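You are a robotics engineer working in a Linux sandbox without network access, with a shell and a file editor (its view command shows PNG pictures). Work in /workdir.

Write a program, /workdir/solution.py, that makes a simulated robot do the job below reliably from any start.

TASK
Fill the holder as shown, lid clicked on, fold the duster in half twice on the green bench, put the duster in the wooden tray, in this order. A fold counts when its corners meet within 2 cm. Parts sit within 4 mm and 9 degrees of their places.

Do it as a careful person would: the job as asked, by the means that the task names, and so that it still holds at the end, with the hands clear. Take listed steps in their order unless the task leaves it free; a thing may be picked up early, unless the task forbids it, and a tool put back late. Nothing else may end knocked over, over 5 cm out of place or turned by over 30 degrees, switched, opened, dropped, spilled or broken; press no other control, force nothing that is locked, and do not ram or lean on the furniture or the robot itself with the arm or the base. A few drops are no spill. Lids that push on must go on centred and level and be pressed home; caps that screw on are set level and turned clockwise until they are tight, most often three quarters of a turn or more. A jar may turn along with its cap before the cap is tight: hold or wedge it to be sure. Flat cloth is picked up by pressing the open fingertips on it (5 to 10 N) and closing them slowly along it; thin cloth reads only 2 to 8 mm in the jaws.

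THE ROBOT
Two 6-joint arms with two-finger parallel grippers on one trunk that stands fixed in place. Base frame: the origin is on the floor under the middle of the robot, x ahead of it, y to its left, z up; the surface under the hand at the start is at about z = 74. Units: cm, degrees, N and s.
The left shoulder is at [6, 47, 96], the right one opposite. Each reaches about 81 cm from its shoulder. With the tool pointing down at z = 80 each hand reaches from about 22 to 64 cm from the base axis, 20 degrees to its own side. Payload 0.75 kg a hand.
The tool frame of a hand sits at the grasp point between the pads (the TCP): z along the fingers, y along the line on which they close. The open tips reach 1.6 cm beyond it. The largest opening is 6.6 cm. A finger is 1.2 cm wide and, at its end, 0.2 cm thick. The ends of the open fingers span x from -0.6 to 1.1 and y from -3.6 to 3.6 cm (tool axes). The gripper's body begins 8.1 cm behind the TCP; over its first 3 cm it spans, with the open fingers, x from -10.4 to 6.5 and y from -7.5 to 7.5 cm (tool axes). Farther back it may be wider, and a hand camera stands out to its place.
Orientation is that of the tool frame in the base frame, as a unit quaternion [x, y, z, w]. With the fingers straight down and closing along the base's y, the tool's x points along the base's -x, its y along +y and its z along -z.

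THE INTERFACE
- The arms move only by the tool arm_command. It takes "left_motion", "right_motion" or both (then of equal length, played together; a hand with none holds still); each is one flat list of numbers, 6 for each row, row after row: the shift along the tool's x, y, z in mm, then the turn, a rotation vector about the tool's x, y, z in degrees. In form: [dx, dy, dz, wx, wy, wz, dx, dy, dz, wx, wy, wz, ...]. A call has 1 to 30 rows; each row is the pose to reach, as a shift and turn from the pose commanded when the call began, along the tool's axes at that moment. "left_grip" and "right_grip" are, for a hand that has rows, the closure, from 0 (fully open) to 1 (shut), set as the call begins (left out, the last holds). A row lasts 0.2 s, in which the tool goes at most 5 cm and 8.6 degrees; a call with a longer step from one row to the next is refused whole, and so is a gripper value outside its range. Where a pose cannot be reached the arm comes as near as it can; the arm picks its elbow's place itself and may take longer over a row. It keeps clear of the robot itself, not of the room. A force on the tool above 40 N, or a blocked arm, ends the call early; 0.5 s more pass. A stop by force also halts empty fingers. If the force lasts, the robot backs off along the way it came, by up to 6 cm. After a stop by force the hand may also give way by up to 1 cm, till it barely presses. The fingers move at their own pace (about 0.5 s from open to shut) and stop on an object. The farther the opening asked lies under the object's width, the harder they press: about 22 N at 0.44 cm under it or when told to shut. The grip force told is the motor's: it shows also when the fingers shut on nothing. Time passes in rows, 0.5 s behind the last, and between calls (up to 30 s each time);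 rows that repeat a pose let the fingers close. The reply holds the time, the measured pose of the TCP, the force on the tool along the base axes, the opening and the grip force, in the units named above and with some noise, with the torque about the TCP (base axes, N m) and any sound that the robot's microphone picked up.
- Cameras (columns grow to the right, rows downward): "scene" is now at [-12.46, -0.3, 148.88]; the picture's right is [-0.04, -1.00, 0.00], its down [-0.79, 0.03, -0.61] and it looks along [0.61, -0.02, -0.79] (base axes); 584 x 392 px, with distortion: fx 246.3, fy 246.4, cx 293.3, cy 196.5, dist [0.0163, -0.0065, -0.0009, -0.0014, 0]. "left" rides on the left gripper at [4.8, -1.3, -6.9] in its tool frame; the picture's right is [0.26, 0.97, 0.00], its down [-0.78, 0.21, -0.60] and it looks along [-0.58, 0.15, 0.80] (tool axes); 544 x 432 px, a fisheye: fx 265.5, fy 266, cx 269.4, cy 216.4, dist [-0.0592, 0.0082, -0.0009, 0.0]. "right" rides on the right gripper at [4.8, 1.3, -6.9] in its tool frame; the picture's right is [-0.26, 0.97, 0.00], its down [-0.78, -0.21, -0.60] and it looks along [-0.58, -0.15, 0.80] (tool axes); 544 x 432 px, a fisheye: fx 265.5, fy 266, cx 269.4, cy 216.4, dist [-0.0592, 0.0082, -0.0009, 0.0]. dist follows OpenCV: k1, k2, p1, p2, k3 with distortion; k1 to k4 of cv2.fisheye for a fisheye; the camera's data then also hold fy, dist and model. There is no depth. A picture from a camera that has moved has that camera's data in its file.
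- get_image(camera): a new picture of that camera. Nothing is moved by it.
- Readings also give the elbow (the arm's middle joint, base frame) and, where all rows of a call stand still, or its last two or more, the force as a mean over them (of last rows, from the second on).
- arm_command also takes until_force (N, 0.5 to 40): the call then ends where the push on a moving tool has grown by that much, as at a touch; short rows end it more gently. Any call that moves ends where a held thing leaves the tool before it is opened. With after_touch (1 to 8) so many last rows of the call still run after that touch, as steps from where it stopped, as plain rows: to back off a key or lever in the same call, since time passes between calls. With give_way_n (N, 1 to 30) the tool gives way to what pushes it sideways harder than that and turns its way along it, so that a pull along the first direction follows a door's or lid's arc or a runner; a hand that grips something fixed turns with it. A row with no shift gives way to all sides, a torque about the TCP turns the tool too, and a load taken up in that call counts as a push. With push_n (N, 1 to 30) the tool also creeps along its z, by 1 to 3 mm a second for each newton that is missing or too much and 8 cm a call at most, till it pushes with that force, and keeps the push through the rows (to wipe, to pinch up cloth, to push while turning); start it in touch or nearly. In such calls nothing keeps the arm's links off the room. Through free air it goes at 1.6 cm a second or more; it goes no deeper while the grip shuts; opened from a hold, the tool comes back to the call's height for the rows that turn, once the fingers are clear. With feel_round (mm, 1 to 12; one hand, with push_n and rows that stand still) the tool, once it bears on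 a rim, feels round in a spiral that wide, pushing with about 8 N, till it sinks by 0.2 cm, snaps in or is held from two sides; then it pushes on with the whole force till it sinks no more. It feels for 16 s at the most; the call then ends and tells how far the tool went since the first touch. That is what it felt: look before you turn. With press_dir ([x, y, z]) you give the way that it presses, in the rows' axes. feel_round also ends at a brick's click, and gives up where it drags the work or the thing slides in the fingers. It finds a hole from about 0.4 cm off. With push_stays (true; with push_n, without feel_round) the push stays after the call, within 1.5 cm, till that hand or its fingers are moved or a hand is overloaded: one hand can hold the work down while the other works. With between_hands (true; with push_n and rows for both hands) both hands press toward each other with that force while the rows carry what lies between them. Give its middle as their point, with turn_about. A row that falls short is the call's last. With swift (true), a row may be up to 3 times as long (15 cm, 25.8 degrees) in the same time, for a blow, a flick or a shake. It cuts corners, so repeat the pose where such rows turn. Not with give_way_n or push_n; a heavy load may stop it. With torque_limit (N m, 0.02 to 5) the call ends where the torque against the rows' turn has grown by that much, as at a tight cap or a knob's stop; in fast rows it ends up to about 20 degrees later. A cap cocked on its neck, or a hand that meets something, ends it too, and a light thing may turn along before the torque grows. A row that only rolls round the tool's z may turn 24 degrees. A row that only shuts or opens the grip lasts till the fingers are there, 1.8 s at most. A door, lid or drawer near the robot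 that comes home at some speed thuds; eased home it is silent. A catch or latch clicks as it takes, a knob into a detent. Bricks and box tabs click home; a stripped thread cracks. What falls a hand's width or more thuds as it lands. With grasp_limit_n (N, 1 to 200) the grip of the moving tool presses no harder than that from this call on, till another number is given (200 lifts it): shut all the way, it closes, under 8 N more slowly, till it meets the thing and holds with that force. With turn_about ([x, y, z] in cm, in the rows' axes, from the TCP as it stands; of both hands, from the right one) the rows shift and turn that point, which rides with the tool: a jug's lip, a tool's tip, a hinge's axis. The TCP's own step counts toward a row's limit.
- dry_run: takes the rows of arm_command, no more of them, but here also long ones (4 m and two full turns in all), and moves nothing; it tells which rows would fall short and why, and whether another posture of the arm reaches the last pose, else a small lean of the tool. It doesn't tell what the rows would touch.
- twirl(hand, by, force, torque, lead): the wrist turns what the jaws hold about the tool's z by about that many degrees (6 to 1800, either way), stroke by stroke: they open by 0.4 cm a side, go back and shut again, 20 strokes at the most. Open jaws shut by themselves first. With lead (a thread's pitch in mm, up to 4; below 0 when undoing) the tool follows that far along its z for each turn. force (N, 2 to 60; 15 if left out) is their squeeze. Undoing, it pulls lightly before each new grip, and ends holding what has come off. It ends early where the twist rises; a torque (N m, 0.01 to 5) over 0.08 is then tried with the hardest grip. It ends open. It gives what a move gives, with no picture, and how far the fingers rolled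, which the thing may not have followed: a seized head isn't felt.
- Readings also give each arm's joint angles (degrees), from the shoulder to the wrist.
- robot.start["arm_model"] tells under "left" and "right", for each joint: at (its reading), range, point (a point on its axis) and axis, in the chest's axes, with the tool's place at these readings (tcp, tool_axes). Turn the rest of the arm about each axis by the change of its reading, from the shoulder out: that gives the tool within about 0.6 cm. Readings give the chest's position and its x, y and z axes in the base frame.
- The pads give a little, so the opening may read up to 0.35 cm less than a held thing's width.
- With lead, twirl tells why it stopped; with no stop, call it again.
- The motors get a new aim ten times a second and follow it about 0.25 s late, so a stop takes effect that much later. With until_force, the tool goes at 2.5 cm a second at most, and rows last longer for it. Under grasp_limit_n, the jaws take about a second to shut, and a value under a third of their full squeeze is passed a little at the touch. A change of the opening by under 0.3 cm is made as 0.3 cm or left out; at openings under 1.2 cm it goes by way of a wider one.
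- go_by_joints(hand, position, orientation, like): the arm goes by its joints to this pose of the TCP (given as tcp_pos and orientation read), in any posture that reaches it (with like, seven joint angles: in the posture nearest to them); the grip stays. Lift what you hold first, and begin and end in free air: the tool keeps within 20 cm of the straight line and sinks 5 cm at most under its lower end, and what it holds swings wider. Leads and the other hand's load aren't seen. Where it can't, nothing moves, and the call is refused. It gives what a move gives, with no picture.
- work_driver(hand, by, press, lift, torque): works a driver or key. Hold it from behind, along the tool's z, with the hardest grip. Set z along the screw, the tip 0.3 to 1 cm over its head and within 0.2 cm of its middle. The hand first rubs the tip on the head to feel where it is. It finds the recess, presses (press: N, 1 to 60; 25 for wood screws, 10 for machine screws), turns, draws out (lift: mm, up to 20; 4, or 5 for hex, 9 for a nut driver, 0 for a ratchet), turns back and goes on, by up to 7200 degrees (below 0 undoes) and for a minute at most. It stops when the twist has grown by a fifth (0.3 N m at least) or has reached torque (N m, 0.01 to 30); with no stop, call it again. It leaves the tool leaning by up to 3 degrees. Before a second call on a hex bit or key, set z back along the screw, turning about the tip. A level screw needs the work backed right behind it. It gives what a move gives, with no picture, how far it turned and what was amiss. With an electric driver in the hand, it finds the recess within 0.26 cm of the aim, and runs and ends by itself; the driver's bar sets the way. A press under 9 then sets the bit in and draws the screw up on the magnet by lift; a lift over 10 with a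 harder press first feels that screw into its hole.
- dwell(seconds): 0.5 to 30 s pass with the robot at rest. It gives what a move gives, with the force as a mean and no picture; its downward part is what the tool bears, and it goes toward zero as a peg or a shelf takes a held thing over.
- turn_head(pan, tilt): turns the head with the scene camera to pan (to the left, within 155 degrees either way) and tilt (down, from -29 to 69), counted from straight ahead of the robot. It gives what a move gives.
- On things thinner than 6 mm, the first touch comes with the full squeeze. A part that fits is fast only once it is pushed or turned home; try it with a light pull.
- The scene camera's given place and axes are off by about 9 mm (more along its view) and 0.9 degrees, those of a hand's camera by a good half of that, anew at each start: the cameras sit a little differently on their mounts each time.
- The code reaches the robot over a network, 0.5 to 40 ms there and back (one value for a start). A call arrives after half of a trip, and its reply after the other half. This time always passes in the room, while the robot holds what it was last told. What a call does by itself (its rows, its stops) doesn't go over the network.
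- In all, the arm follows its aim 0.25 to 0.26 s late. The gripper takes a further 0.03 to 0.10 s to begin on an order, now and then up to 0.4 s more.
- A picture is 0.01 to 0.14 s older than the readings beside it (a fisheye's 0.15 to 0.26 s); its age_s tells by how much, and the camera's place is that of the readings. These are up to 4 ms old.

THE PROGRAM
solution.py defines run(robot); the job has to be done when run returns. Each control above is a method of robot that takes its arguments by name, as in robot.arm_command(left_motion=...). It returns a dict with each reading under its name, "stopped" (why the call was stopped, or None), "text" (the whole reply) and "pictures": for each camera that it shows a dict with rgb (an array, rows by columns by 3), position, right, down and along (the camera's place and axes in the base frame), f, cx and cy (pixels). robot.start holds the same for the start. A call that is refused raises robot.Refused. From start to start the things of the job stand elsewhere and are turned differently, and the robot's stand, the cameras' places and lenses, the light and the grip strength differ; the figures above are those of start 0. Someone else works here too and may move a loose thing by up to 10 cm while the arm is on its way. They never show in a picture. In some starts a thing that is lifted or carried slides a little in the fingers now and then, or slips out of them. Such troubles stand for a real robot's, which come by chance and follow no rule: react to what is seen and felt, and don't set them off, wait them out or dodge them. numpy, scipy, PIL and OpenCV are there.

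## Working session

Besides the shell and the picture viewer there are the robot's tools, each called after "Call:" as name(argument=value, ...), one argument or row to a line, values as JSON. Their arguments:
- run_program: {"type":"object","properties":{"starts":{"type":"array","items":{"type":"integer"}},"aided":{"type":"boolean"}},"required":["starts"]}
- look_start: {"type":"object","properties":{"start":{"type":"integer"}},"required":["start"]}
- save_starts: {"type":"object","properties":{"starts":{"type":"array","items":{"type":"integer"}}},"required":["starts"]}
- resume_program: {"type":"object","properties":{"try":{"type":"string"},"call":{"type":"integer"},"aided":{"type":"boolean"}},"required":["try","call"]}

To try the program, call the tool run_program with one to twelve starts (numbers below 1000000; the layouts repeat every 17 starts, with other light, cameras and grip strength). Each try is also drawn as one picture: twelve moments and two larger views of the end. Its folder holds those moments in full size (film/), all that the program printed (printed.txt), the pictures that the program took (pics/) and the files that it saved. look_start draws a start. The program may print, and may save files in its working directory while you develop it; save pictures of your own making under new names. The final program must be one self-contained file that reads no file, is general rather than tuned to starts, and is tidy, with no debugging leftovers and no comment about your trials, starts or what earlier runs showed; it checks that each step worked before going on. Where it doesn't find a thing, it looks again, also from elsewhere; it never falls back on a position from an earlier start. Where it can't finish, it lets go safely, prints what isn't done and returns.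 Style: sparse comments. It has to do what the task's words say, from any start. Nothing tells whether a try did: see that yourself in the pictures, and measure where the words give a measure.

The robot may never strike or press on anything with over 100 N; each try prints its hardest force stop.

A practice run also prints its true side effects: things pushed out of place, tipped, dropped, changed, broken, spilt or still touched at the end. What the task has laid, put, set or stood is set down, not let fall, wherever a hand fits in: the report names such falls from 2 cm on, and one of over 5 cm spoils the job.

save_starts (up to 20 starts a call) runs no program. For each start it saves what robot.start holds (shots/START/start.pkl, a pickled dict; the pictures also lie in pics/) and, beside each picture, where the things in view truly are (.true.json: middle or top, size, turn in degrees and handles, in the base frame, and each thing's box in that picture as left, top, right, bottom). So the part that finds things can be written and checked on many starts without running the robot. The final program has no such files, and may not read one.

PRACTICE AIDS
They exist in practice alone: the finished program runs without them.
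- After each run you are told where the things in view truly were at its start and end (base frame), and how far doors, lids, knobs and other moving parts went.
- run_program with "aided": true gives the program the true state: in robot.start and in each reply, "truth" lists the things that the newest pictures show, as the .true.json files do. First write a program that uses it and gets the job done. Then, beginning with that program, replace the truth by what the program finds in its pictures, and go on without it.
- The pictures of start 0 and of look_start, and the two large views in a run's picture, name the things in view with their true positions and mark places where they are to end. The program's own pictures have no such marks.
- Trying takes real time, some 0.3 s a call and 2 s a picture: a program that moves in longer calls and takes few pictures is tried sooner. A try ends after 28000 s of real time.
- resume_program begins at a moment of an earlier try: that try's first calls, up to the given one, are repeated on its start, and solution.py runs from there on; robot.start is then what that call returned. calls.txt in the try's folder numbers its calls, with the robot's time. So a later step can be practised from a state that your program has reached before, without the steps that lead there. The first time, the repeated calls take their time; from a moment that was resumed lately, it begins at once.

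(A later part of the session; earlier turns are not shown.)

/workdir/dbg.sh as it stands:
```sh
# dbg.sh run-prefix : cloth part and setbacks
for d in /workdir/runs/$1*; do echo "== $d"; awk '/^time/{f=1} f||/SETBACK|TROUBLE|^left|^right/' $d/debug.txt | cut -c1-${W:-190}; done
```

Call:
run_program(
  starts=[4,6,0,3,9,11,12,14],
  aided=true,
)

```text
start 4: the program ran to its end; ended at 267 s after 125 calls; force stops 0; side effects: none; picture: runs/049_start4/film.png
truly, at the start (base frame, cm): polish tin middle [45.1, 20.2, 76.1], turned 174.0 degrees; lemon oil bottle middle [28.2, 36.7, 78.7], turned 114.0 degrees; round wax brush middle [55.0, 48.4, 79.6], turned 48.0 degrees; pale filler stick middle [42.3, 38.7, 77.1], turned -110.0 degrees; dark filler stick middle [47.3, 27.7, 77.1], turned 65.0 degrees; red lid middle [36.2, 23.6, 74.6], turned 104.0 degrees; duster middle [43.7, -6.0, 74.0], its own corners [[26.7, 12.4, 74.1], [25.7, -22.0, 74.1], [59.9, -23.5, 74.1], [60.7, 10.7, 74.1]], 100% lying open; green bench top [65.0, -3.0, 74.0], turned -90.0 degrees; wooden tray top [55.1, -39.1, 74.5], turned -94.0 degrees
truly, at the end (base frame, cm): polish tin middle [45.1, 20.2, 76.1], turned 174.0 degrees; lemon oil bottle middle [28.2, 36.7, 78.7], turned 114.0 degrees; round wax brush middle [55.0, 48.4, 79.6], turned 48.0 degrees; pale filler stick middle [42.3, 38.7, 77.1], turned -110.0 degrees; dark filler stick middle [47.3, 27.7, 77.1], turned 65.0 degrees; red lid middle [36.2, 23.6, 74.6], turned 104.0 degrees; duster middle [51.6, -42.7, 75.6], its own corners [[47.6, -26.7, 76.5], [44.8, -34.0, 74.8], [40.8, -50.6, 78.9], [38.1, -50.0, 77.2]], 38% lying open; green bench top [65.0, -3.0, 74.0], turned -90.0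 degrees; wooden tray top [55.1, -39.1, 74.5], turned -94.0 degrees; wooden tray middle [55.1, -39.1, 75.5], turned -94.0 degrees
state filled.pkl 39
state f1.pkl 72
state f2.pkl 105

start 6: the program ran to its end; ended at 208 s after 92 calls; force stops 0; side effects: duster is still touched; picture: runs/049_start6/film.png
truly, at the start (base frame, cm): polish tin middle [36.8, 20.0, 76.1], turned -139.0 degrees; lemon oil bottle middle [41.1, 50.0, 78.7], turned -65.0 degrees; round wax brush middle [36.8, 40.2, 79.6], turned -2.0 degrees; pale filler stick middle [35.2, 29.8, 77.1], turned 56.0 degrees; dark filler stick middle [26.9, 17.9, 77.1], turned 130.0 degrees; red lid middle [44.6, 35.4, 74.6], turned -28.0 degrees; duster middle [49.3, -4.4, 74.0], its own corners [[32.7, 14.3, 74.1], [31.0, -20.0, 74.1], [65.1, -22.3, 74.1], [66.8, 12.0, 74.1]], 100% lying open; green bench top [65.0, -3.0, 74.0], turned -90.0 degrees; wooden tray top [52.8, -41.4, 74.5], turned -63.0 degrees; wooden tray middle [52.8, -41.4, 75.5], turned -63.0 degrees
truly, at the end (base frame, cm): polish tin middle [36.8, 20.0, 76.1], turned -139.0 degrees; lemon oil bottle middle [41.1, 50.0, 78.7], turned -65.0 degrees; round wax brush middle [36.8, 40.2, 79.6], turned -2.0 degrees; pale filler stick middle [35.2, 29.8, 77.1], turned 56.0 degrees; dark filler stick middle [26.9, 17.9, 77.1], turned 130.0 degrees; red lid middle [44.6, 35.4, 74.6], turned -28.0 degrees; duster middle [38.5, -6.2, 74.3], its own corners [[29.7, 10.3, 74.1], [31.8, -22.4, 74.2], [32.3, -23.0, 74.1], [30.6, 9.9, 74.1]], 47% lying open; green bench top [65.0, -3.0, 74.0], turned -90.0 degrees; wooden tray top [52.8, -41.4, 74.5], turned -63.0 degrees; wooden tray middle [52.8, -41.4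, 75.5], turned -63.0 degrees
state filled.pkl 39
state f1.pkl 72
TROUBLE the duster is not in both hands

start 0: the program ran to its end; ended at 295 s after 125 calls; force stops 0; side effects: none; picture: runs/049_start0/film.png
truly, at the start (base frame, cm): polish tin middle [42.6, 28.0, 76.1], turned -127.0 degrees; lemon oil bottle middle [49.0, 45.1, 78.7], turned 162.0 degrees; round wax brush middle [49.6, 22.2, 79.6], turned -173.0 degrees; pale filler stick middle [43.6, 42.2, 77.1], turned 76.0 degrees; dark filler stick middle [29.1, 27.3, 77.1], turned -91.0 degrees; red lid middle [39.0, 18.1, 74.6], turned 103.0 degrees; duster middle [49.1, -3.8, 74.0], its own corners [[31.6, 14.1, 74.1], [31.5, -20.2, 74.1], [65.7, -21.0, 74.1], [65.8, 13.4, 74.1]], 100% lying open; green bench top [65.0, -3.0, 74.0], turned -90.0 degrees; wooden tray top [45.5, -36.4, 74.5], turned -105.0 degrees; wooden tray middle [45.5, -36.4, 75.5], turned -105.0 degrees; leaflet middle [80.7, 25.6, 87.3], turned -107.0 degrees
truly, at the end (base frame, cm): polish tin middle [42.6, 28.0, 76.1], turned -127.0 degrees; lemon oil bottle middle [49.0, 45.1, 78.7], turned 162.0 degrees; round wax brush middle [49.6, 22.2, 79.6], turned -173.0 degrees; pale filler stick middle [43.6, 42.2, 77.1], turned 76.0 degrees; dark filler stick middle [29.1, 27.3, 77.1], turned -91.0 degrees; red lid middle [39.0, 18.1, 74.6], turned 103.0 degrees; duster middle [42.3, -37.2, 75.7], its own corners [[40.9, -22.9, 74.6], [43.4, -23.6, 75.7], [28.8, -40.4, 79.4], [30.3, -37.2, 77.8]], 34% lying open; green bench top [65.0, -3.0, 74.0], turned -90.0 degrees; wooden tray top [45.5, -36.4, 74.5], turned -105.0 degrees; wooden tray middle [45.5, -36.4, 75.5], turned -105.0 degrees
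state filled.pkl 40
state f1.pkl 72
state f2.pkl 105

start 3: the program ran to its end; ended at 199 s after 90 calls; force stops 0; side effects: duster is still touched; picture: runs/049_start3/film.png
truly, at the start (base frame, cm): polish tin middle [36.4, 29.0, 76.1], turned -5.0 degrees; lemon oil bottle middle [26.7, 48.6, 78.7], turned 24.0 degrees; round wax brush middle [24.7, 40.5, 79.6], turned -137.0 degrees; pale filler stick middle [30.2, 33.5, 77.1], turned -83.0 degrees; dark filler stick middle [39.6, 57.8, 77.1], turned -53.0 degrees; red lid middle [27.3, 26.4, 74.6], turned 106.0 degrees; duster middle [39.9, 1.3, 74.0], its own corners [[20.8, 17.4, 74.1], [24.1, -16.8, 74.1], [58.1, -14.1, 74.1], [54.8, 20.0, 74.1]], 100% lying open; green bench top [60.0, 2.0, 74.0], turned -90.0 degrees; wooden tray middle [47.4, -35.8, 75.5], turned -75.0 degrees
truly, at the end (base frame, cm): polish tin middle [36.4, 29.0, 76.1], turned -5.0 degrees; lemon oil bottle middle [26.7, 48.6, 78.7], turned 24.0 degrees; round wax brush middle [24.7, 40.5, 79.6], turned -137.0 degrees; pale filler stick middle [30.2, 33.5, 77.1], turned -83.0 degrees; dark filler stick middle [39.6, 57.8, 77.1], turned -53.0 degrees; red lid middle [27.3, 26.4, 74.6], turned 106.0 degrees; duster middle [37.8, -3.9, 74.3], its own corners [[29.5, 12.6, 74.1], [28.7, -18.2, 74.1], [30.5, -20.3, 74.1], [31.8, 13.1, 74.1]], 49% lying open; green bench top [60.0, 2.0, 74.0], turned -90.0 degrees; wooden tray top [47.4, -35.8, 74.5], turned -75.0 degrees; wooden tray middle [47.4, -35.8, 75.5], turned -75.0 degrees
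state filled.pkl 39
state f1.pkl 69
TROUBLE the duster is not in both hands

start 9: the program ran to its end; ended at 195 s after 86 calls; force stops 0; side effects: duster is still touched; picture: runs/049_start9/film.png
truly, at the start (base frame, cm): polish tin middle [40.1, 29.4, 76.1], turned 36.0 degrees; lemon oil bottle middle [41.5, 17.8, 78.7], turned 180.0 degrees; round wax brush middle [41.0, 39.8, 79.6], turned -85.0 degrees; pale filler stick middle [32.5, 30.5, 77.1], turned -55.0 degrees; dark filler stick middle [47.7, 43.1, 77.1], turned 42.0 degrees; red lid middle [41.7, 47.8, 74.6], turned 80.0 degrees; duster middle [44.3, -3.4, 74.0], its own corners [[25.5, 13.2, 74.1], [28.0, -21.1, 74.1], [62.2, -19.3, 74.1], [59.7, 15.0, 74.1]], 100% lying open; green bench top [65.0, -3.0, 74.0], turned -90.0 degrees; wooden tray top [55.9, -44.2, 74.5], turned -75.0 degrees
truly, at the end (base frame, cm): polish tin middle [40.1, 29.4, 76.1], turned 36.0 degrees; lemon oil bottle middle [41.5, 17.8, 78.7], turned 180.0 degrees; round wax brush middle [41.0, 39.8, 79.6], turned -85.0 degrees; pale filler stick middle [32.5, 30.5, 77.1], turned -55.0 degrees; dark filler stick middle [47.7, 43.1, 77.1], turned 42.0 degrees; red lid middle [41.7, 47.8, 74.6], turned 80.0 degrees; duster middle [38.0, -5.5, 74.3], its own corners [[29.0, 10.6, 74.1], [30.4, -21.1, 74.2], [31.4, -22.3, 74.1], [31.2, 11.4, 74.1]], 48% lying open; green bench top [65.0, -3.0, 74.0], turned -90.0 degrees; wooden tray top [55.9, -44.2, 74.5], turned -75.0 degrees; wooden tray middle [55.9, -44.2, 75.5], turned -75.0 degrees
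state filled.pkl 39
state f1.pkl 70
TROUBLE the duster is not in both hands

start 11: the program ran to its end; ended at 268 s after 125 calls; force stops 0; side effects: none; picture: runs/049_start11/film.png
truly, at the start (base frame, cm): polish tin middle [35.1, 24.8, 76.1], turned 22.0 degrees; lemon oil bottle middle [48.4, 53.8, 78.7], turned 93.0 degrees; round wax brush middle [30.6, 33.6, 79.6], turned 143.0 degrees; pale filler stick middle [44.1, 39.8, 77.1], turned 136.0 degrees; dark filler stick middle [49.9, 26.8, 77.1], turned 64.0 degrees; red lid middle [42.7, 46.4, 74.6], turned 31.0 degrees; duster middle [42.2, 2.1, 74.0], its own corners [[24.9, 20.2, 74.1], [24.5, -14.2, 74.1], [58.6, -15.2, 74.1], [59.1, 19.1, 74.1]], 100% lying open; green bench top [65.0, 2.0, 74.0], turned -90.0 degrees; wooden tray top [51.3, -38.0, 74.5], turned -67.0 degrees; leaflet middle [70.9, 42.9, 87.3], turned -92.0 degrees
truly, at the end (base frame, cm): polish tin middle [35.1, 24.8, 76.1], turned 22.0 degrees; lemon oil bottle middle [48.4, 53.8, 78.7], turned 93.0 degrees; round wax brush middle [30.6, 33.6, 79.6], turned 143.0 degrees; pale filler stick middle [44.1, 39.8, 77.1], turned 136.0 degrees; dark filler stick middle [49.9, 26.8, 77.1], turned 64.0 degrees; red lid middle [42.7, 46.4, 74.6], turned 31.0 degrees; duster middle [38.0, -6.0, 74.4], its own corners [[31.5, 4.1, 74.1], [29.3, 1.1, 74.2], [29.5, 1.7, 74.1], [29.7, 2.0, 74.1]], 29% lying open; green bench top [65.0, 2.0, 74.0], turned -90.0 degrees; wooden tray top [51.3, -38.0, 74.5], turned -67.0 degrees; wooden tray middle [51.3, -38.0, 75.5], turned -67.0 degrees
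state filled.pkl 39
state f1.pkl 70
state f2.pkl 105

start 12: the program ran to its end; ended at 205 s after 93 calls; force stops 0; side effects: duster is still touched; picture: runs/049_start12/film.png
truly, at the start (base frame, cm): polish tin middle [27.4, 36.7, 76.1], turned -134.0 degrees; lemon oil bottle middle [26.7, 26.8, 78.7], turned 75.0 degrees; round wax brush middle [38.6, 44.1, 79.6], turned 120.0 degrees; pale filler stick middle [32.4, 51.0, 77.1], turned -79.0 degrees; dark filler stick middle [37.2, 35.7, 77.1], turned 15.0 degrees; red lid middle [31.7, 19.6, 74.6], turned 16.0 degrees; duster middle [40.2, -0.9, 74.0], its own corners [[23.2, 17.5, 74.1], [22.2, -16.9, 74.1], [56.4, -18.5, 74.1], [57.2, 15.8, 74.1]], 100% lying open; green bench top [60.0, -3.0, 74.0], turned -90.0 degrees; wooden tray top [51.3, -44.4, 74.5], turned -96.0 degrees
truly, at the end (base frame, cm): polish tin middle [27.4, 36.7, 76.1], turned -134.0 degrees; lemon oil bottle middle [26.7, 26.8, 78.7], turned 75.0 degrees; round wax brush middle [38.6, 44.1, 79.6], turned 120.0 degrees; pale filler stick middle [32.4, 51.0, 77.1], turned -79.0 degrees; dark filler stick middle [37.2, 35.7, 77.1], turned 15.0 degrees; red lid middle [31.7, 19.6, 74.6], turned 16.0 degrees; duster middle [38.4, -5.3, 74.5], its own corners [[29.5, 10.7, 74.1], [31.3, -21.2, 74.2], [31.6, -21.7, 74.1], [31.1, 11.2, 74.1]], 47% lying open; green bench top [60.0, -3.0, 74.0], turned -90.0 degrees; wooden tray top [51.3, -44.4, 74.5], turned -96.0 degrees; wooden tray middle [51.3, -44.4, 75.5], turned -96.0 degrees
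state filled.pkl 40
state f1.pkl 72
TROUBLE the duster is not in both hands

start 14: the program ran to its end; ended at 262 s after 118 calls; force stops 0; side effects: none; picture: runs/049_start14/film.png
truly, at the start (base frame, cm): polish tin middle [42.9, 17.9, 76.1], turned -173.0 degrees; lemon oil bottle middle [39.8, 43.7, 78.7], turned 147.0 degrees; round wax brush middle [44.9, 34.7, 79.6], turned -68.0 degrees; pale filler stick middle [45.1, 24.0, 77.1], turned -115.0 degrees; dark filler stick middle [28.2, 32.2, 77.1], turned -125.0 degrees; red lid middle [37.4, 34.0, 74.6], turned -174.0 degrees; duster middle [47.0, -3.1, 74.0], its own corners [[29.7, 14.9, 74.1], [29.4, -19.5, 74.1], [63.5, -20.3, 74.1], [63.8, 14.0, 74.1]], 100% lying open; green bench top [65.0, -3.0, 74.0], turned -90.0 degrees; wooden tray top [44.2, -36.3, 74.5], turned -78.0 degrees
truly, at the end (base frame, cm): polish tin middle [42.9, 17.9, 76.1], turned -173.0 degrees; lemon oil bottle middle [39.8, 43.7, 78.7], turned 147.0 degrees; round wax brush middle [44.9, 34.7, 79.6], turned -68.0 degrees; pale filler stick middle [45.1, 24.0, 77.1], turned -115.0 degrees; dark filler stick middle [28.2, 32.2, 77.1], turned -125.0 degrees; red lid middle [37.4, 34.0, 74.6], turned -174.0 degrees; duster middle [46.2, -35.9, 74.9], its own corners [[54.7, -28.4, 76.4], [52.8, -27.1, 75.0], [53.2, -27.2, 74.8], [53.8, -27.4, 74.8]], 28% lying open; green bench top [65.0, -3.0, 74.0], turned -90.0 degrees; wooden tray top [44.2, -36.3, 74.5], turned -78.0 degrees; wooden tray middle [44.2, -36.3, 75.5], turned -78.0 degrees
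state filled.pkl 40
state f1.pkl 69
state f2.pkl 100
```

```bash
cd /workdir; W=150 sh dbg.sh 049 | grep -v "^left\|^right\|outline\|ends\|landings"
```

```text
== /workdir/runs/049_start0
time 117.01
    true [[31.6,14.1],[31.5,-20.2],[65.7,-21.0],[65.8,13.4]] top 74.4 w 6.6 6.6 pairs 34.2 all 48.9
plan [0. 0. 0.] [31.  -2.5 74. ] [(-91, 0), (89, 0)]
   bear 0 [-0.03  0.08  0.18] tilt -0.02 F [-1.87  1.31  8.88]
   bear 0 [-0.06 -0.15  0.16] tilt 0.18 F [-0.51 -0.42  9.58]
58 pinched [[34.0,14.2],[33.6,-20.2],[63.7,-20.9],[63.7,13.5]] top 75.7 w 0.21 0.7 pairs 30.1 all 46.0
  halves [array([14.75, 14.88]), array([14.85, 15.2 ])]
  halves [array([12.67, 13.09]), array([13.02, 13.24])]
66 hanging [[26.3,15.6,76.8],[26.7,-18.8,77.1],[26.7,-19.6,77.3],[27.3,14.7,77.0]] top 94.1 w 0.21 0.21 pairs 1.4 all 35.2
    true [[31.4,15.7],[31.2,-18.7,74.2],[32.1,-19.4],[32.4,14.9]] top 75.6 w 3.33 3.3 pairs 1.3 all 35.1
plan -1 [31.12 -5.   74.  ] [(-4, 32), (-4, 10)]
   bear 0 [ 0.04 -0.18  0.68] tilt -0.13 F [-1.57  0.63 10.61]
   bear 2 [0.07 0.13 0.12] tilt -0.05 F [-0.33  1.02  7.1 ]
90 pinched [[31.9,14.1,74.2],[32.1,-17.5],[33.6,-19.6],[32.3,13.3]] top 78.1 w 0.18 0.44 pairs 2.6 all 33.7
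  halves [array([12.91, 10.84]), "the duster's sides are not to be seen"]
  halves [array([15.23, 15.28]), array([14.52, 13.84])]
98 hanging [[27.8,0.9,74.8],[27.5,1.9,78.7],[31.6,-17.0],[34.8,-10.6]] top 94.2 w 0.18 0.18 pairs 7.2 all 19.9
    true [[29.5,1.6],[32.6,3.2],[32.4,-17.5,74.5],[35.9,-10.9,74.0]] top 80.0 w 3.28 3.28 pairs 7.5 all 20.7
corner [ 48.   -13.75  74.  ] [ 46.62 -13.62  74.  ] [(99, 0)]
116 horn [[30.0,1.2],[32.8,2.8],[32.4,-17.4],[36.5,-11.1,74.0]] top 80.2 w 3.28 0.18 pairs 7.5 all 20.2
119 towed [[40.9,-22.9,74.6],[43.4,-23.6,75.7],[28.8,-40.4,79.4],[30.2,-37.2,77.8]] top 79.4 w 3.28 0.18 pairs 3.8 all 22.6
    true [[40.9,-22.9,74.6],[43.4,-23.6,75.7],[28.8,-40.4,79.4],[30.3,-37.2,77.8]] top 79.4 w 3.28 2.37 pairs 3.9 all 22.6
in tray [[-7.3, 11.6], [-10.4, -11.5], [7.7, -7.7], [9.6, 6.5]]
time 649.11
== /workdir/runs/049_start11
time 122.34
    true [[24.9,20.2],[24.5,-14.2],[58.6,-15.2],[59.1,19.1]] top 74.2 w 6.6 6.6 pairs 34.2 all 48.9
plan [0. 0. 0.] [29.5 -5.5 74. ] [(-92, 0), (88, 0)]
   bear 0 [-0.01  0.09  0.25] tilt 0.08 F [-1.98  1.52  9.9 ]
   bear 0 [-0.18 -0.22  0.1 ] tilt 0.18 F [0.91 1.05 4.8 ]
56 pinched [[27.2,20.2],[26.5,-14.2],[56.3,-15.4],[57.1,19.0]] top 75.6 w 0.54 0.24 pairs 29.9 all 46.0
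  halves [array([14.43, 15.2 ]), array([14.87, 14.85])]
  halves [array([12.5 , 13.13]), array([12.96, 12.55])]
64 hanging [[25.4,12.7,76.9],[25.4,-21.6,77.0],[25.9,-22.4,77.1],[25.6,11.9,77.1]] top 93.9 w 0.2 0.24 pairs 0.9 all 35.1
    true [[29.9,12.7,74.2],[29.6,-21.6,74.2],[30.3,-22.3],[30.6,11.9]] top 75.5 w 3.29 3.33 pairs 1.1 all 35.0
plan -1 [29.75 -5.   74.  ] [(-1, 18), (-1, 0)]
   bear 0 [0.08 0.02 0.31] tilt 0.11 F [-0.73  0.01  9.37]
   bear 0 [ 0.11 -0.12  0.08] tilt -0.11 F [0.8  0.68 7.03]
90 pinched [[29.7,10.8],[29.3,-19.9,74.2],[29.6,-20.4],[29.9,9.9]] top 77.3 w 0.65 0.18 pairs 0.9 all 31.2
  halves [array([14.87, 15.76]), array([15.14, 14.95])]
  halves [array([13.22, 13.78]), array([13.6 , 13.55])]
99 hanging [[26.5,3.0,76.7],[23.6,1.4,76.8],[23.7,1.9,76.7],[26.4,2.3,76.5]] top 94.1 w 0.18 0.18 pairs 0.7 all 3.3
    true [[31.5,4.1],[29.3,1.1,74.2],[29.5,1.7],[29.7,2.0]] top 76.2 w 3.29 3.29 pairs 2.8 all 3.7
corner [ 46. -14.  74.] [ 45.5  -14.38  74.  ] [(92, 0)]
116 horn [[31.5,4.1],[29.3,1.1,74.2],[29.5,1.7],[29.7,2.0]] top 76.0 w 3.29 0.0 pairs 2.8 all 3.7
119 towed [[31.5,4.1],[29.3,1.1,74.2],[29.5,1.7],[29.7,2.0]] top 76.0 w 3.29 0.0 pairs 2.8 all 3.7
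    true [[31.5,4.1],[29.3,1.1,74.2],[29.5,1.7],[29.7,2.0]] top 76.0 w 3.29 2.4 pairs 2.8 all 3.7
in tray [[-1.9, 46.4], [-10.2, 30.1], [4.9, 24.2], [11.7, 39.0]]
time 535.75
== /workdir/runs/049_start12
time 124.46
    true [[23.2,17.5],[22.2,-16.9],[56.4,-18.5],[57.2,15.8]] top 74.2 w 6.59 6.59 pairs 34.2 all 49.0
plan [0. 0. 0.] [29.5 -5.5 74. ] [(-93, 0), (87, 0)]
   bear 2 [0.   0.06 0.31] tilt 0.18 F [-0.04 -0.66  4.79]
   bear 0 [-0.06 -0.04  0.07] tilt 0.15 F [0.6  0.21 6.2 ]
58 pinched [[25.3,17.3],[24.4,-17.0],[54.2,-18.4],[54.9,16.0]] top 75.7 w 0.19 0.19 pairs 29.8 all 45.9
  halves [array([14.72, 14.81]), array([14.86, 14.85])]
  halves [array([12.65, 13.1 ]), array([12.58, 12.58])]
66 hanging [[24.5,12.8,76.8],[25.1,-21.5,76.9],[25.3,-22.2,77.0],[25.5,12.0,77.1]] top 93.8 w 0.19 0.19 pairs 1.3 all 35.0
    true [[29.4,12.9],[29.5,-21.4,74.2],[30.4,-22.1],[30.3,12.1]] top 75.6 w 3.29 3.29 pairs 1.2 all 35.0
plan -1 [29.75 -5.   74.  ] [(-3, 18), (-3, 0)]
   bear 1 [ 0.01 -0.05  0.51] tilt -0.16 F [ 0.38 -1.46  6.77]
   bear 0 [ 0.03 -0.05  0.12] tilt -0.01 F [0.69 0.76 5.45]
92 pinched [[29.4,11.0],[30.9,-21.5,74.2],[31.2,-22.0],[31.0,11.4]] top 77.9 w 0.0 0.19 pairs 1.6 all 33.4
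TROUBLE the duster is not in both hands
time 408.59
== /workdir/runs/049_start14
time 119.35
    true [[29.7,14.9],[29.4,-19.5],[63.5,-20.3],[63.8,14.0]] top 74.2 w 6.59 6.59 pairs 34.1 all 48.8
plan [0. 0. 0.] [29.5 -4.  74. ] [(-92, 0), (88, 0)]
   bear 0 [-0.02  0.14  0.13] tilt -0.16 F [-0.81  1.01  6.8 ]
   bear 0 [-0.02 -0.06  0.03] tilt 0.06 F [-0.47 -0.5   6.71]
55 pinched [[31.8,14.8],[31.4,-19.5],[61.3,-20.3],[61.6,14.0]] top 75.7 w 0.59 0.21 pairs 29.9 all 45.9
  halves [array([14.64, 14.81]), array([14.94, 14.68])]
  halves [array([12.53, 12.86]), array([12.8 , 12.63])]
63 hanging [[25.2,14.6,77.3],[25.2,-19.7,77.1],[26.5,-20.5,77.2],[25.3,13.8,77.5]] top 94.0 w 0.21 0.21 pairs 1.5 all 35.1
    true [[29.6,14.7],[29.7,-19.7,74.2],[30.4,-20.3],[30.4,13.9]] top 75.6 w 3.31 3.31 pairs 1.1 all 35.0
plan -1 [29.62 -5.   74.  ] [(-2, 18), (-2, 0)]
   bear 0 [0.1  0.   0.27] tilt -0.11 F [-1.1   0.48  8.27]
   bear 1 [-0.01  0.03  0.12] tilt 0.22 F [1.66 2.05 9.27]
85 pinched [[29.2,12.7],[29.7,-17.8,74.2],[30.0,-18.4],[29.7,11.8]] top 77.7 w 0.21 0.21 pairs 1.0 all 31.1
  halves [array([15.27, 15.04]), "the duster's sides are not to be seen"]
  halves [array([12.89, 13.37]), array([13.46, 13.79])]
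94 hanging [[26.0,3.5,76.6],[23.5,2.3,77.1],[24.1,2.6,76.7],[26.1,3.0,76.7]] top 94.0 w 0.21 0.21 pairs 0.8 all 2.8
    true [[31.6,4.4],[29.3,1.6,74.2],[29.3,2.2],[30.1,2.5]] top 76.9 w 3.31 3.31 pairs 2.4 all 3.6
corner [ 46.5 -13.5  74. ] [ 45.62 -14.    74.  ] [(93, 0)]
109 horn [[31.6,4.4],[29.3,1.6,74.2],[29.4,2.2],[30.1,2.5]] top 76.1 w 3.31 0.47 pairs 2.4 all 3.6
112 towed [[54.7,-28.4,76.5],[52.7,-27.1,75.0],[53.2,-27.3,74.9],[53.8,-27.5,74.9]] top 77.3 w 3.31 0.17 pairs 2.0 all 2.8
    true [[54.7,-28.4,76.4],[52.8,-27.1,75.0],[53.2,-27.2,74.8],[53.8,-27.4,74.8]] top 76.9 w 3.31 2.38 pairs 2.1 all 2.7
in tray [[-5.4, 8.5], [-7.2, -7.2], [9.3, -10.4], [13.3, 5.1]]
time 602.13
== /workdir/runs/049_start3
time 116.32
    true [[20.8,17.4],[24.1,-16.8],[58.1,-14.1],[54.8,20.0]] top 74.2 w 6.6 6.6 pairs 34.1 all 48.8
plan [0. 0. 0.] [29.5 -4.  74. ] [(-85, 0), (95, 0)]
   bear 0 [-0.   -0.17  0.14] tilt 0.12 F [ 0.38 -0.67 10.62]
   bear 0 [-0.14 -0.09  0.05] tilt 0.07 F [-0.02  0.25  5.16]
55 pinched [[23.0,17.8],[25.9,-16.5],[55.9,-14.5],[52.7,19.8]] top 75.7 w 0.18 0.2 pairs 30.1 all 46.1
  halves [array([14.54, 14.54]), array([14.76, 14.37])]
  halves [array([12.22, 12.61]), array([12.29, 12.44])]
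63 hanging [[25.2,14.1,76.5],[24.8,-20.2,76.7],[25.3,-20.9,76.8],[25.3,13.3,76.9]] top 93.6 w 0.18 0.18 pairs 0.9 all 35.0
    true [[29.0,14.2],[29.2,-20.3,74.2],[30.2,-20.8],[30.2,13.2]] top 75.6 w 3.28 3.3 pairs 1.6 all 35.0
plan -1 [29.5 -5.  74. ] [(-1, 18), (-1, 0)]
   bear 0 [-0.07  0.02  0.51] tilt -0.09 F [-1.64  2.77 10.08]
   bear 1 [-0.02 -0.1   0.11] tilt 0.2 F [-0.36 -0.39  7.62]
89 pinched [[29.4,12.5],[28.9,-18.3],[30.7,-20.3],[31.6,13.0]] top 77.0 w 0.0 0.16 pairs 2.7 all 33.3
TROUBLE the duster is not in both hands
time 418.72
== /workdir/runs/049_start4
time 121.87
    true [[26.7,12.4],[25.7,-22.0],[59.9,-23.5],[60.7,10.7]] top 74.2 w 6.59 6.59 pairs 34.2 all 48.9
plan [0. 0. 0.] [29.5 -5.5 74. ] [(-92, 0), (88, 0)]
   bear 0 [-0.02  0.01  0.25] tilt 0.08 F [ 1.03 -1.53  5.65]
   bear 0 [-0.08 -0.12  0.11] tilt 0.12 F [-0.03 -0.01  8.02]
58 pinched [[28.8,12.3],[27.7,-22.0],[57.6,-23.5],[58.5,10.9]] top 75.7 w 0.19 0.22 pairs 29.9 all 45.9
  halves [array([14.75, 14.76]), array([14.91, 14.69])]
  halves [array([12.42, 12.97]), array([12.62, 12.36])]
66 hanging [[25.2,12.5,76.6],[24.9,-21.8,76.8],[25.5,-22.5,77.0],[25.4,11.8,76.9]] top 93.7 w 0.19 0.22 pairs 0.9 all 35.0
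    true [[29.5,12.7],[29.1,-21.7],[29.9,-22.2],[30.6,12.0]] top 75.6 w 3.29 3.32 pairs 1.3 all 34.9
plan -1 [29.5 -5.  74. ] [(-6, 18), (-6, 0)]
   bear 1 [-0.01  0.    0.63] tilt 0.21 F [ 0.5  -0.65  5.41]
   bear 0 [-0.07 -0.11  0.14] tilt -0.04 F [ 0.41 -0.24  8.13]
89 pinched [[28.8,10.5],[30.9,-19.9],[32.2,-21.9],[30.3,10.6]] top 77.3 w 0.19 0.19 pairs 2.4 all 32.6
  halves [array([15.93, 15.05]), "the duster's sides are not to be seen"]
  halves [array([13.49, 14.78]), array([13.51, 16.37])]
98 hanging [[25.9,4.2,76.8],[23.7,-1.3,76.5],[27.1,-18.8],[34.8,-8.7]] top 93.5 w 0.16 0.19 pairs 12.7 all 23.2
    true [[32.8,6.2],[29.0,-0.7],[26.2,-19.1],[35.1,-8.8,74.0]] top 77.3 w 3.27 3.32 pairs 13.6 all 26.1
corner [ 46.25 -14.5   74.  ] [ 44.38 -14.38  74.  ] [(84, 0)]
116 horn [[33.5,5.9],[30.1,-1.1],[25.0,-18.1],[35.2,-8.8,74.0]] top 77.0 w 3.27 0.19 pairs 13.8 all 25.5
119 towed [[47.6,-26.7,76.6],[44.8,-34.0,74.9],[40.8,-50.7,78.9],[38.1,-50.0,77.2]] top 79.3 w 3.27 0.19 pairs 8.0 all 25.2
    true [[47.6,-26.7,76.5],[44.8,-34.0,74.8],[40.8,-50.6,78.9],[38.1,-50.0,77.2]] top 79.3 w 3.27 2.38 pairs 8.0 all 25.2
in tray [[-7.9, 10.6], [-14.2, -13.6], [2.4, -15.2], [7.6, 8.0]]
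time 611.07
== /workdir/runs/049_start6
time 125.19
    true [[32.7,14.3],[31.0,-20.0],[65.1,-22.3],[66.8,12.0]] top 74.2 w 6.6 6.6 pairs 34.2 all 48.9
plan [0. 0. 0.] [29.5 -5.5 74. ] [(-94, 0), (86, 0)]
   bear 0 [0.05 0.07 0.2 ] tilt 0.17 F [0.45 0.46 8.14]
   bear 0 [ 0.05 -0.08  0.12] tilt -0.07 F [-0.47 -0.17  7.42]
58 pinched [[34.7,14.2],[33.1,-20.1],[63.0,-22.2],[64.4,12.2]] top 75.7 w 0.19 0.25 pairs 30.0 all 46.1
  halves [array([14.72, 14.56]), array([14.9 , 14.82])]
  halves [array([12.86, 13.04]), array([12.77, 12.86])]
66 hanging [[25.1,12.3,76.7],[24.9,-22.0,77.3],[25.5,-22.7,77.4],[25.2,11.6,76.9]] top 94.2 w 0.19 0.22 pairs 0.9 all 35.0
    true [[30.0,12.6],[29.3,-21.7],[30.1,-22.3],[30.8,11.7]] top 75.6 w 3.29 3.32 pairs 1.2 all 34.9
plan -1 [29.5 -5.  74. ] [(-5, 18), (-5, 0)]
   bear 0 [-0.03 -0.1   0.57] tilt -0.03 F [-1.38  1.33 10.8 ]
   bear 0 [-0.02  0.03  0.1 ] tilt -0.1 F [-1.57 -1.47  7.27]
91 pinched [[29.6,10.3,74.2],[31.8,-22.2,74.2],[32.3,-22.8],[30.6,9.8]] top 77.5 w 0.0 0.19 pairs 1.1 all 33.2
TROUBLE the duster is not in both hands
time 385.34
== /workdir/runs/049_start9
time 114.77
    true [[25.5,13.2],[28.0,-21.1],[62.2,-19.3],[59.7,15.0]] top 74.2 w 6.6 6.6 pairs 34.2 all 49.0
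plan [0. 0. 0.] [29.5 -5.5 74. ] [(-85, 0), (95, 0)]
   bear 0 [-0.03 -0.03  0.1 ] tilt -0.06 F [-0.86  1.12  7.38]
   bear 2 [-0.   -0.07  0.23] tilt -0.09 F [0.78 0.65 5.76]
56 pinched [[27.7,13.4],[30.0,-20.9],[59.8,-19.5],[57.4,14.8]] top 75.7 w 0.2 0.2 pairs 29.8 all 46.0
  halves [array([14.56, 14.68]), array([15.06, 14.89])]
  halves [array([12.21, 12.52]), array([12.59, 13.01])]
64 hanging [[25.0,12.9,76.9],[25.2,-21.4,76.9],[25.4,-22.0,76.9],[25.0,12.0,77.3]] top 93.7 w 0.2 0.2 pairs 1.0 all 34.9
    true [[29.5,12.7],[29.1,-21.5],[30.1,-22.0],[30.4,11.9]] top 75.6 w 3.3 3.3 pairs 1.2 all 34.7
plan -1 [29.38 -5.   74.  ] [(-1, 18), (-1, 0)]
   bear 0 [-0.05 -0.05  0.31] tilt 0.05 F [-1.3   2.39  8.89]
   bear 0 [0.12 0.01 0.32] tilt 0.06 F [-0.92 -0.97  9.43]
85 pinched [[28.8,10.4],[30.3,-20.7,74.2],[31.3,-21.9],[31.0,11.2]] top 77.5 w 0.0 0.33 pairs 2.3 all 33.1
   #86 'stopped in row 4 (left hand): the held thing left the tool 
TROUBLE the duster is not in both hands
time 362.84
```

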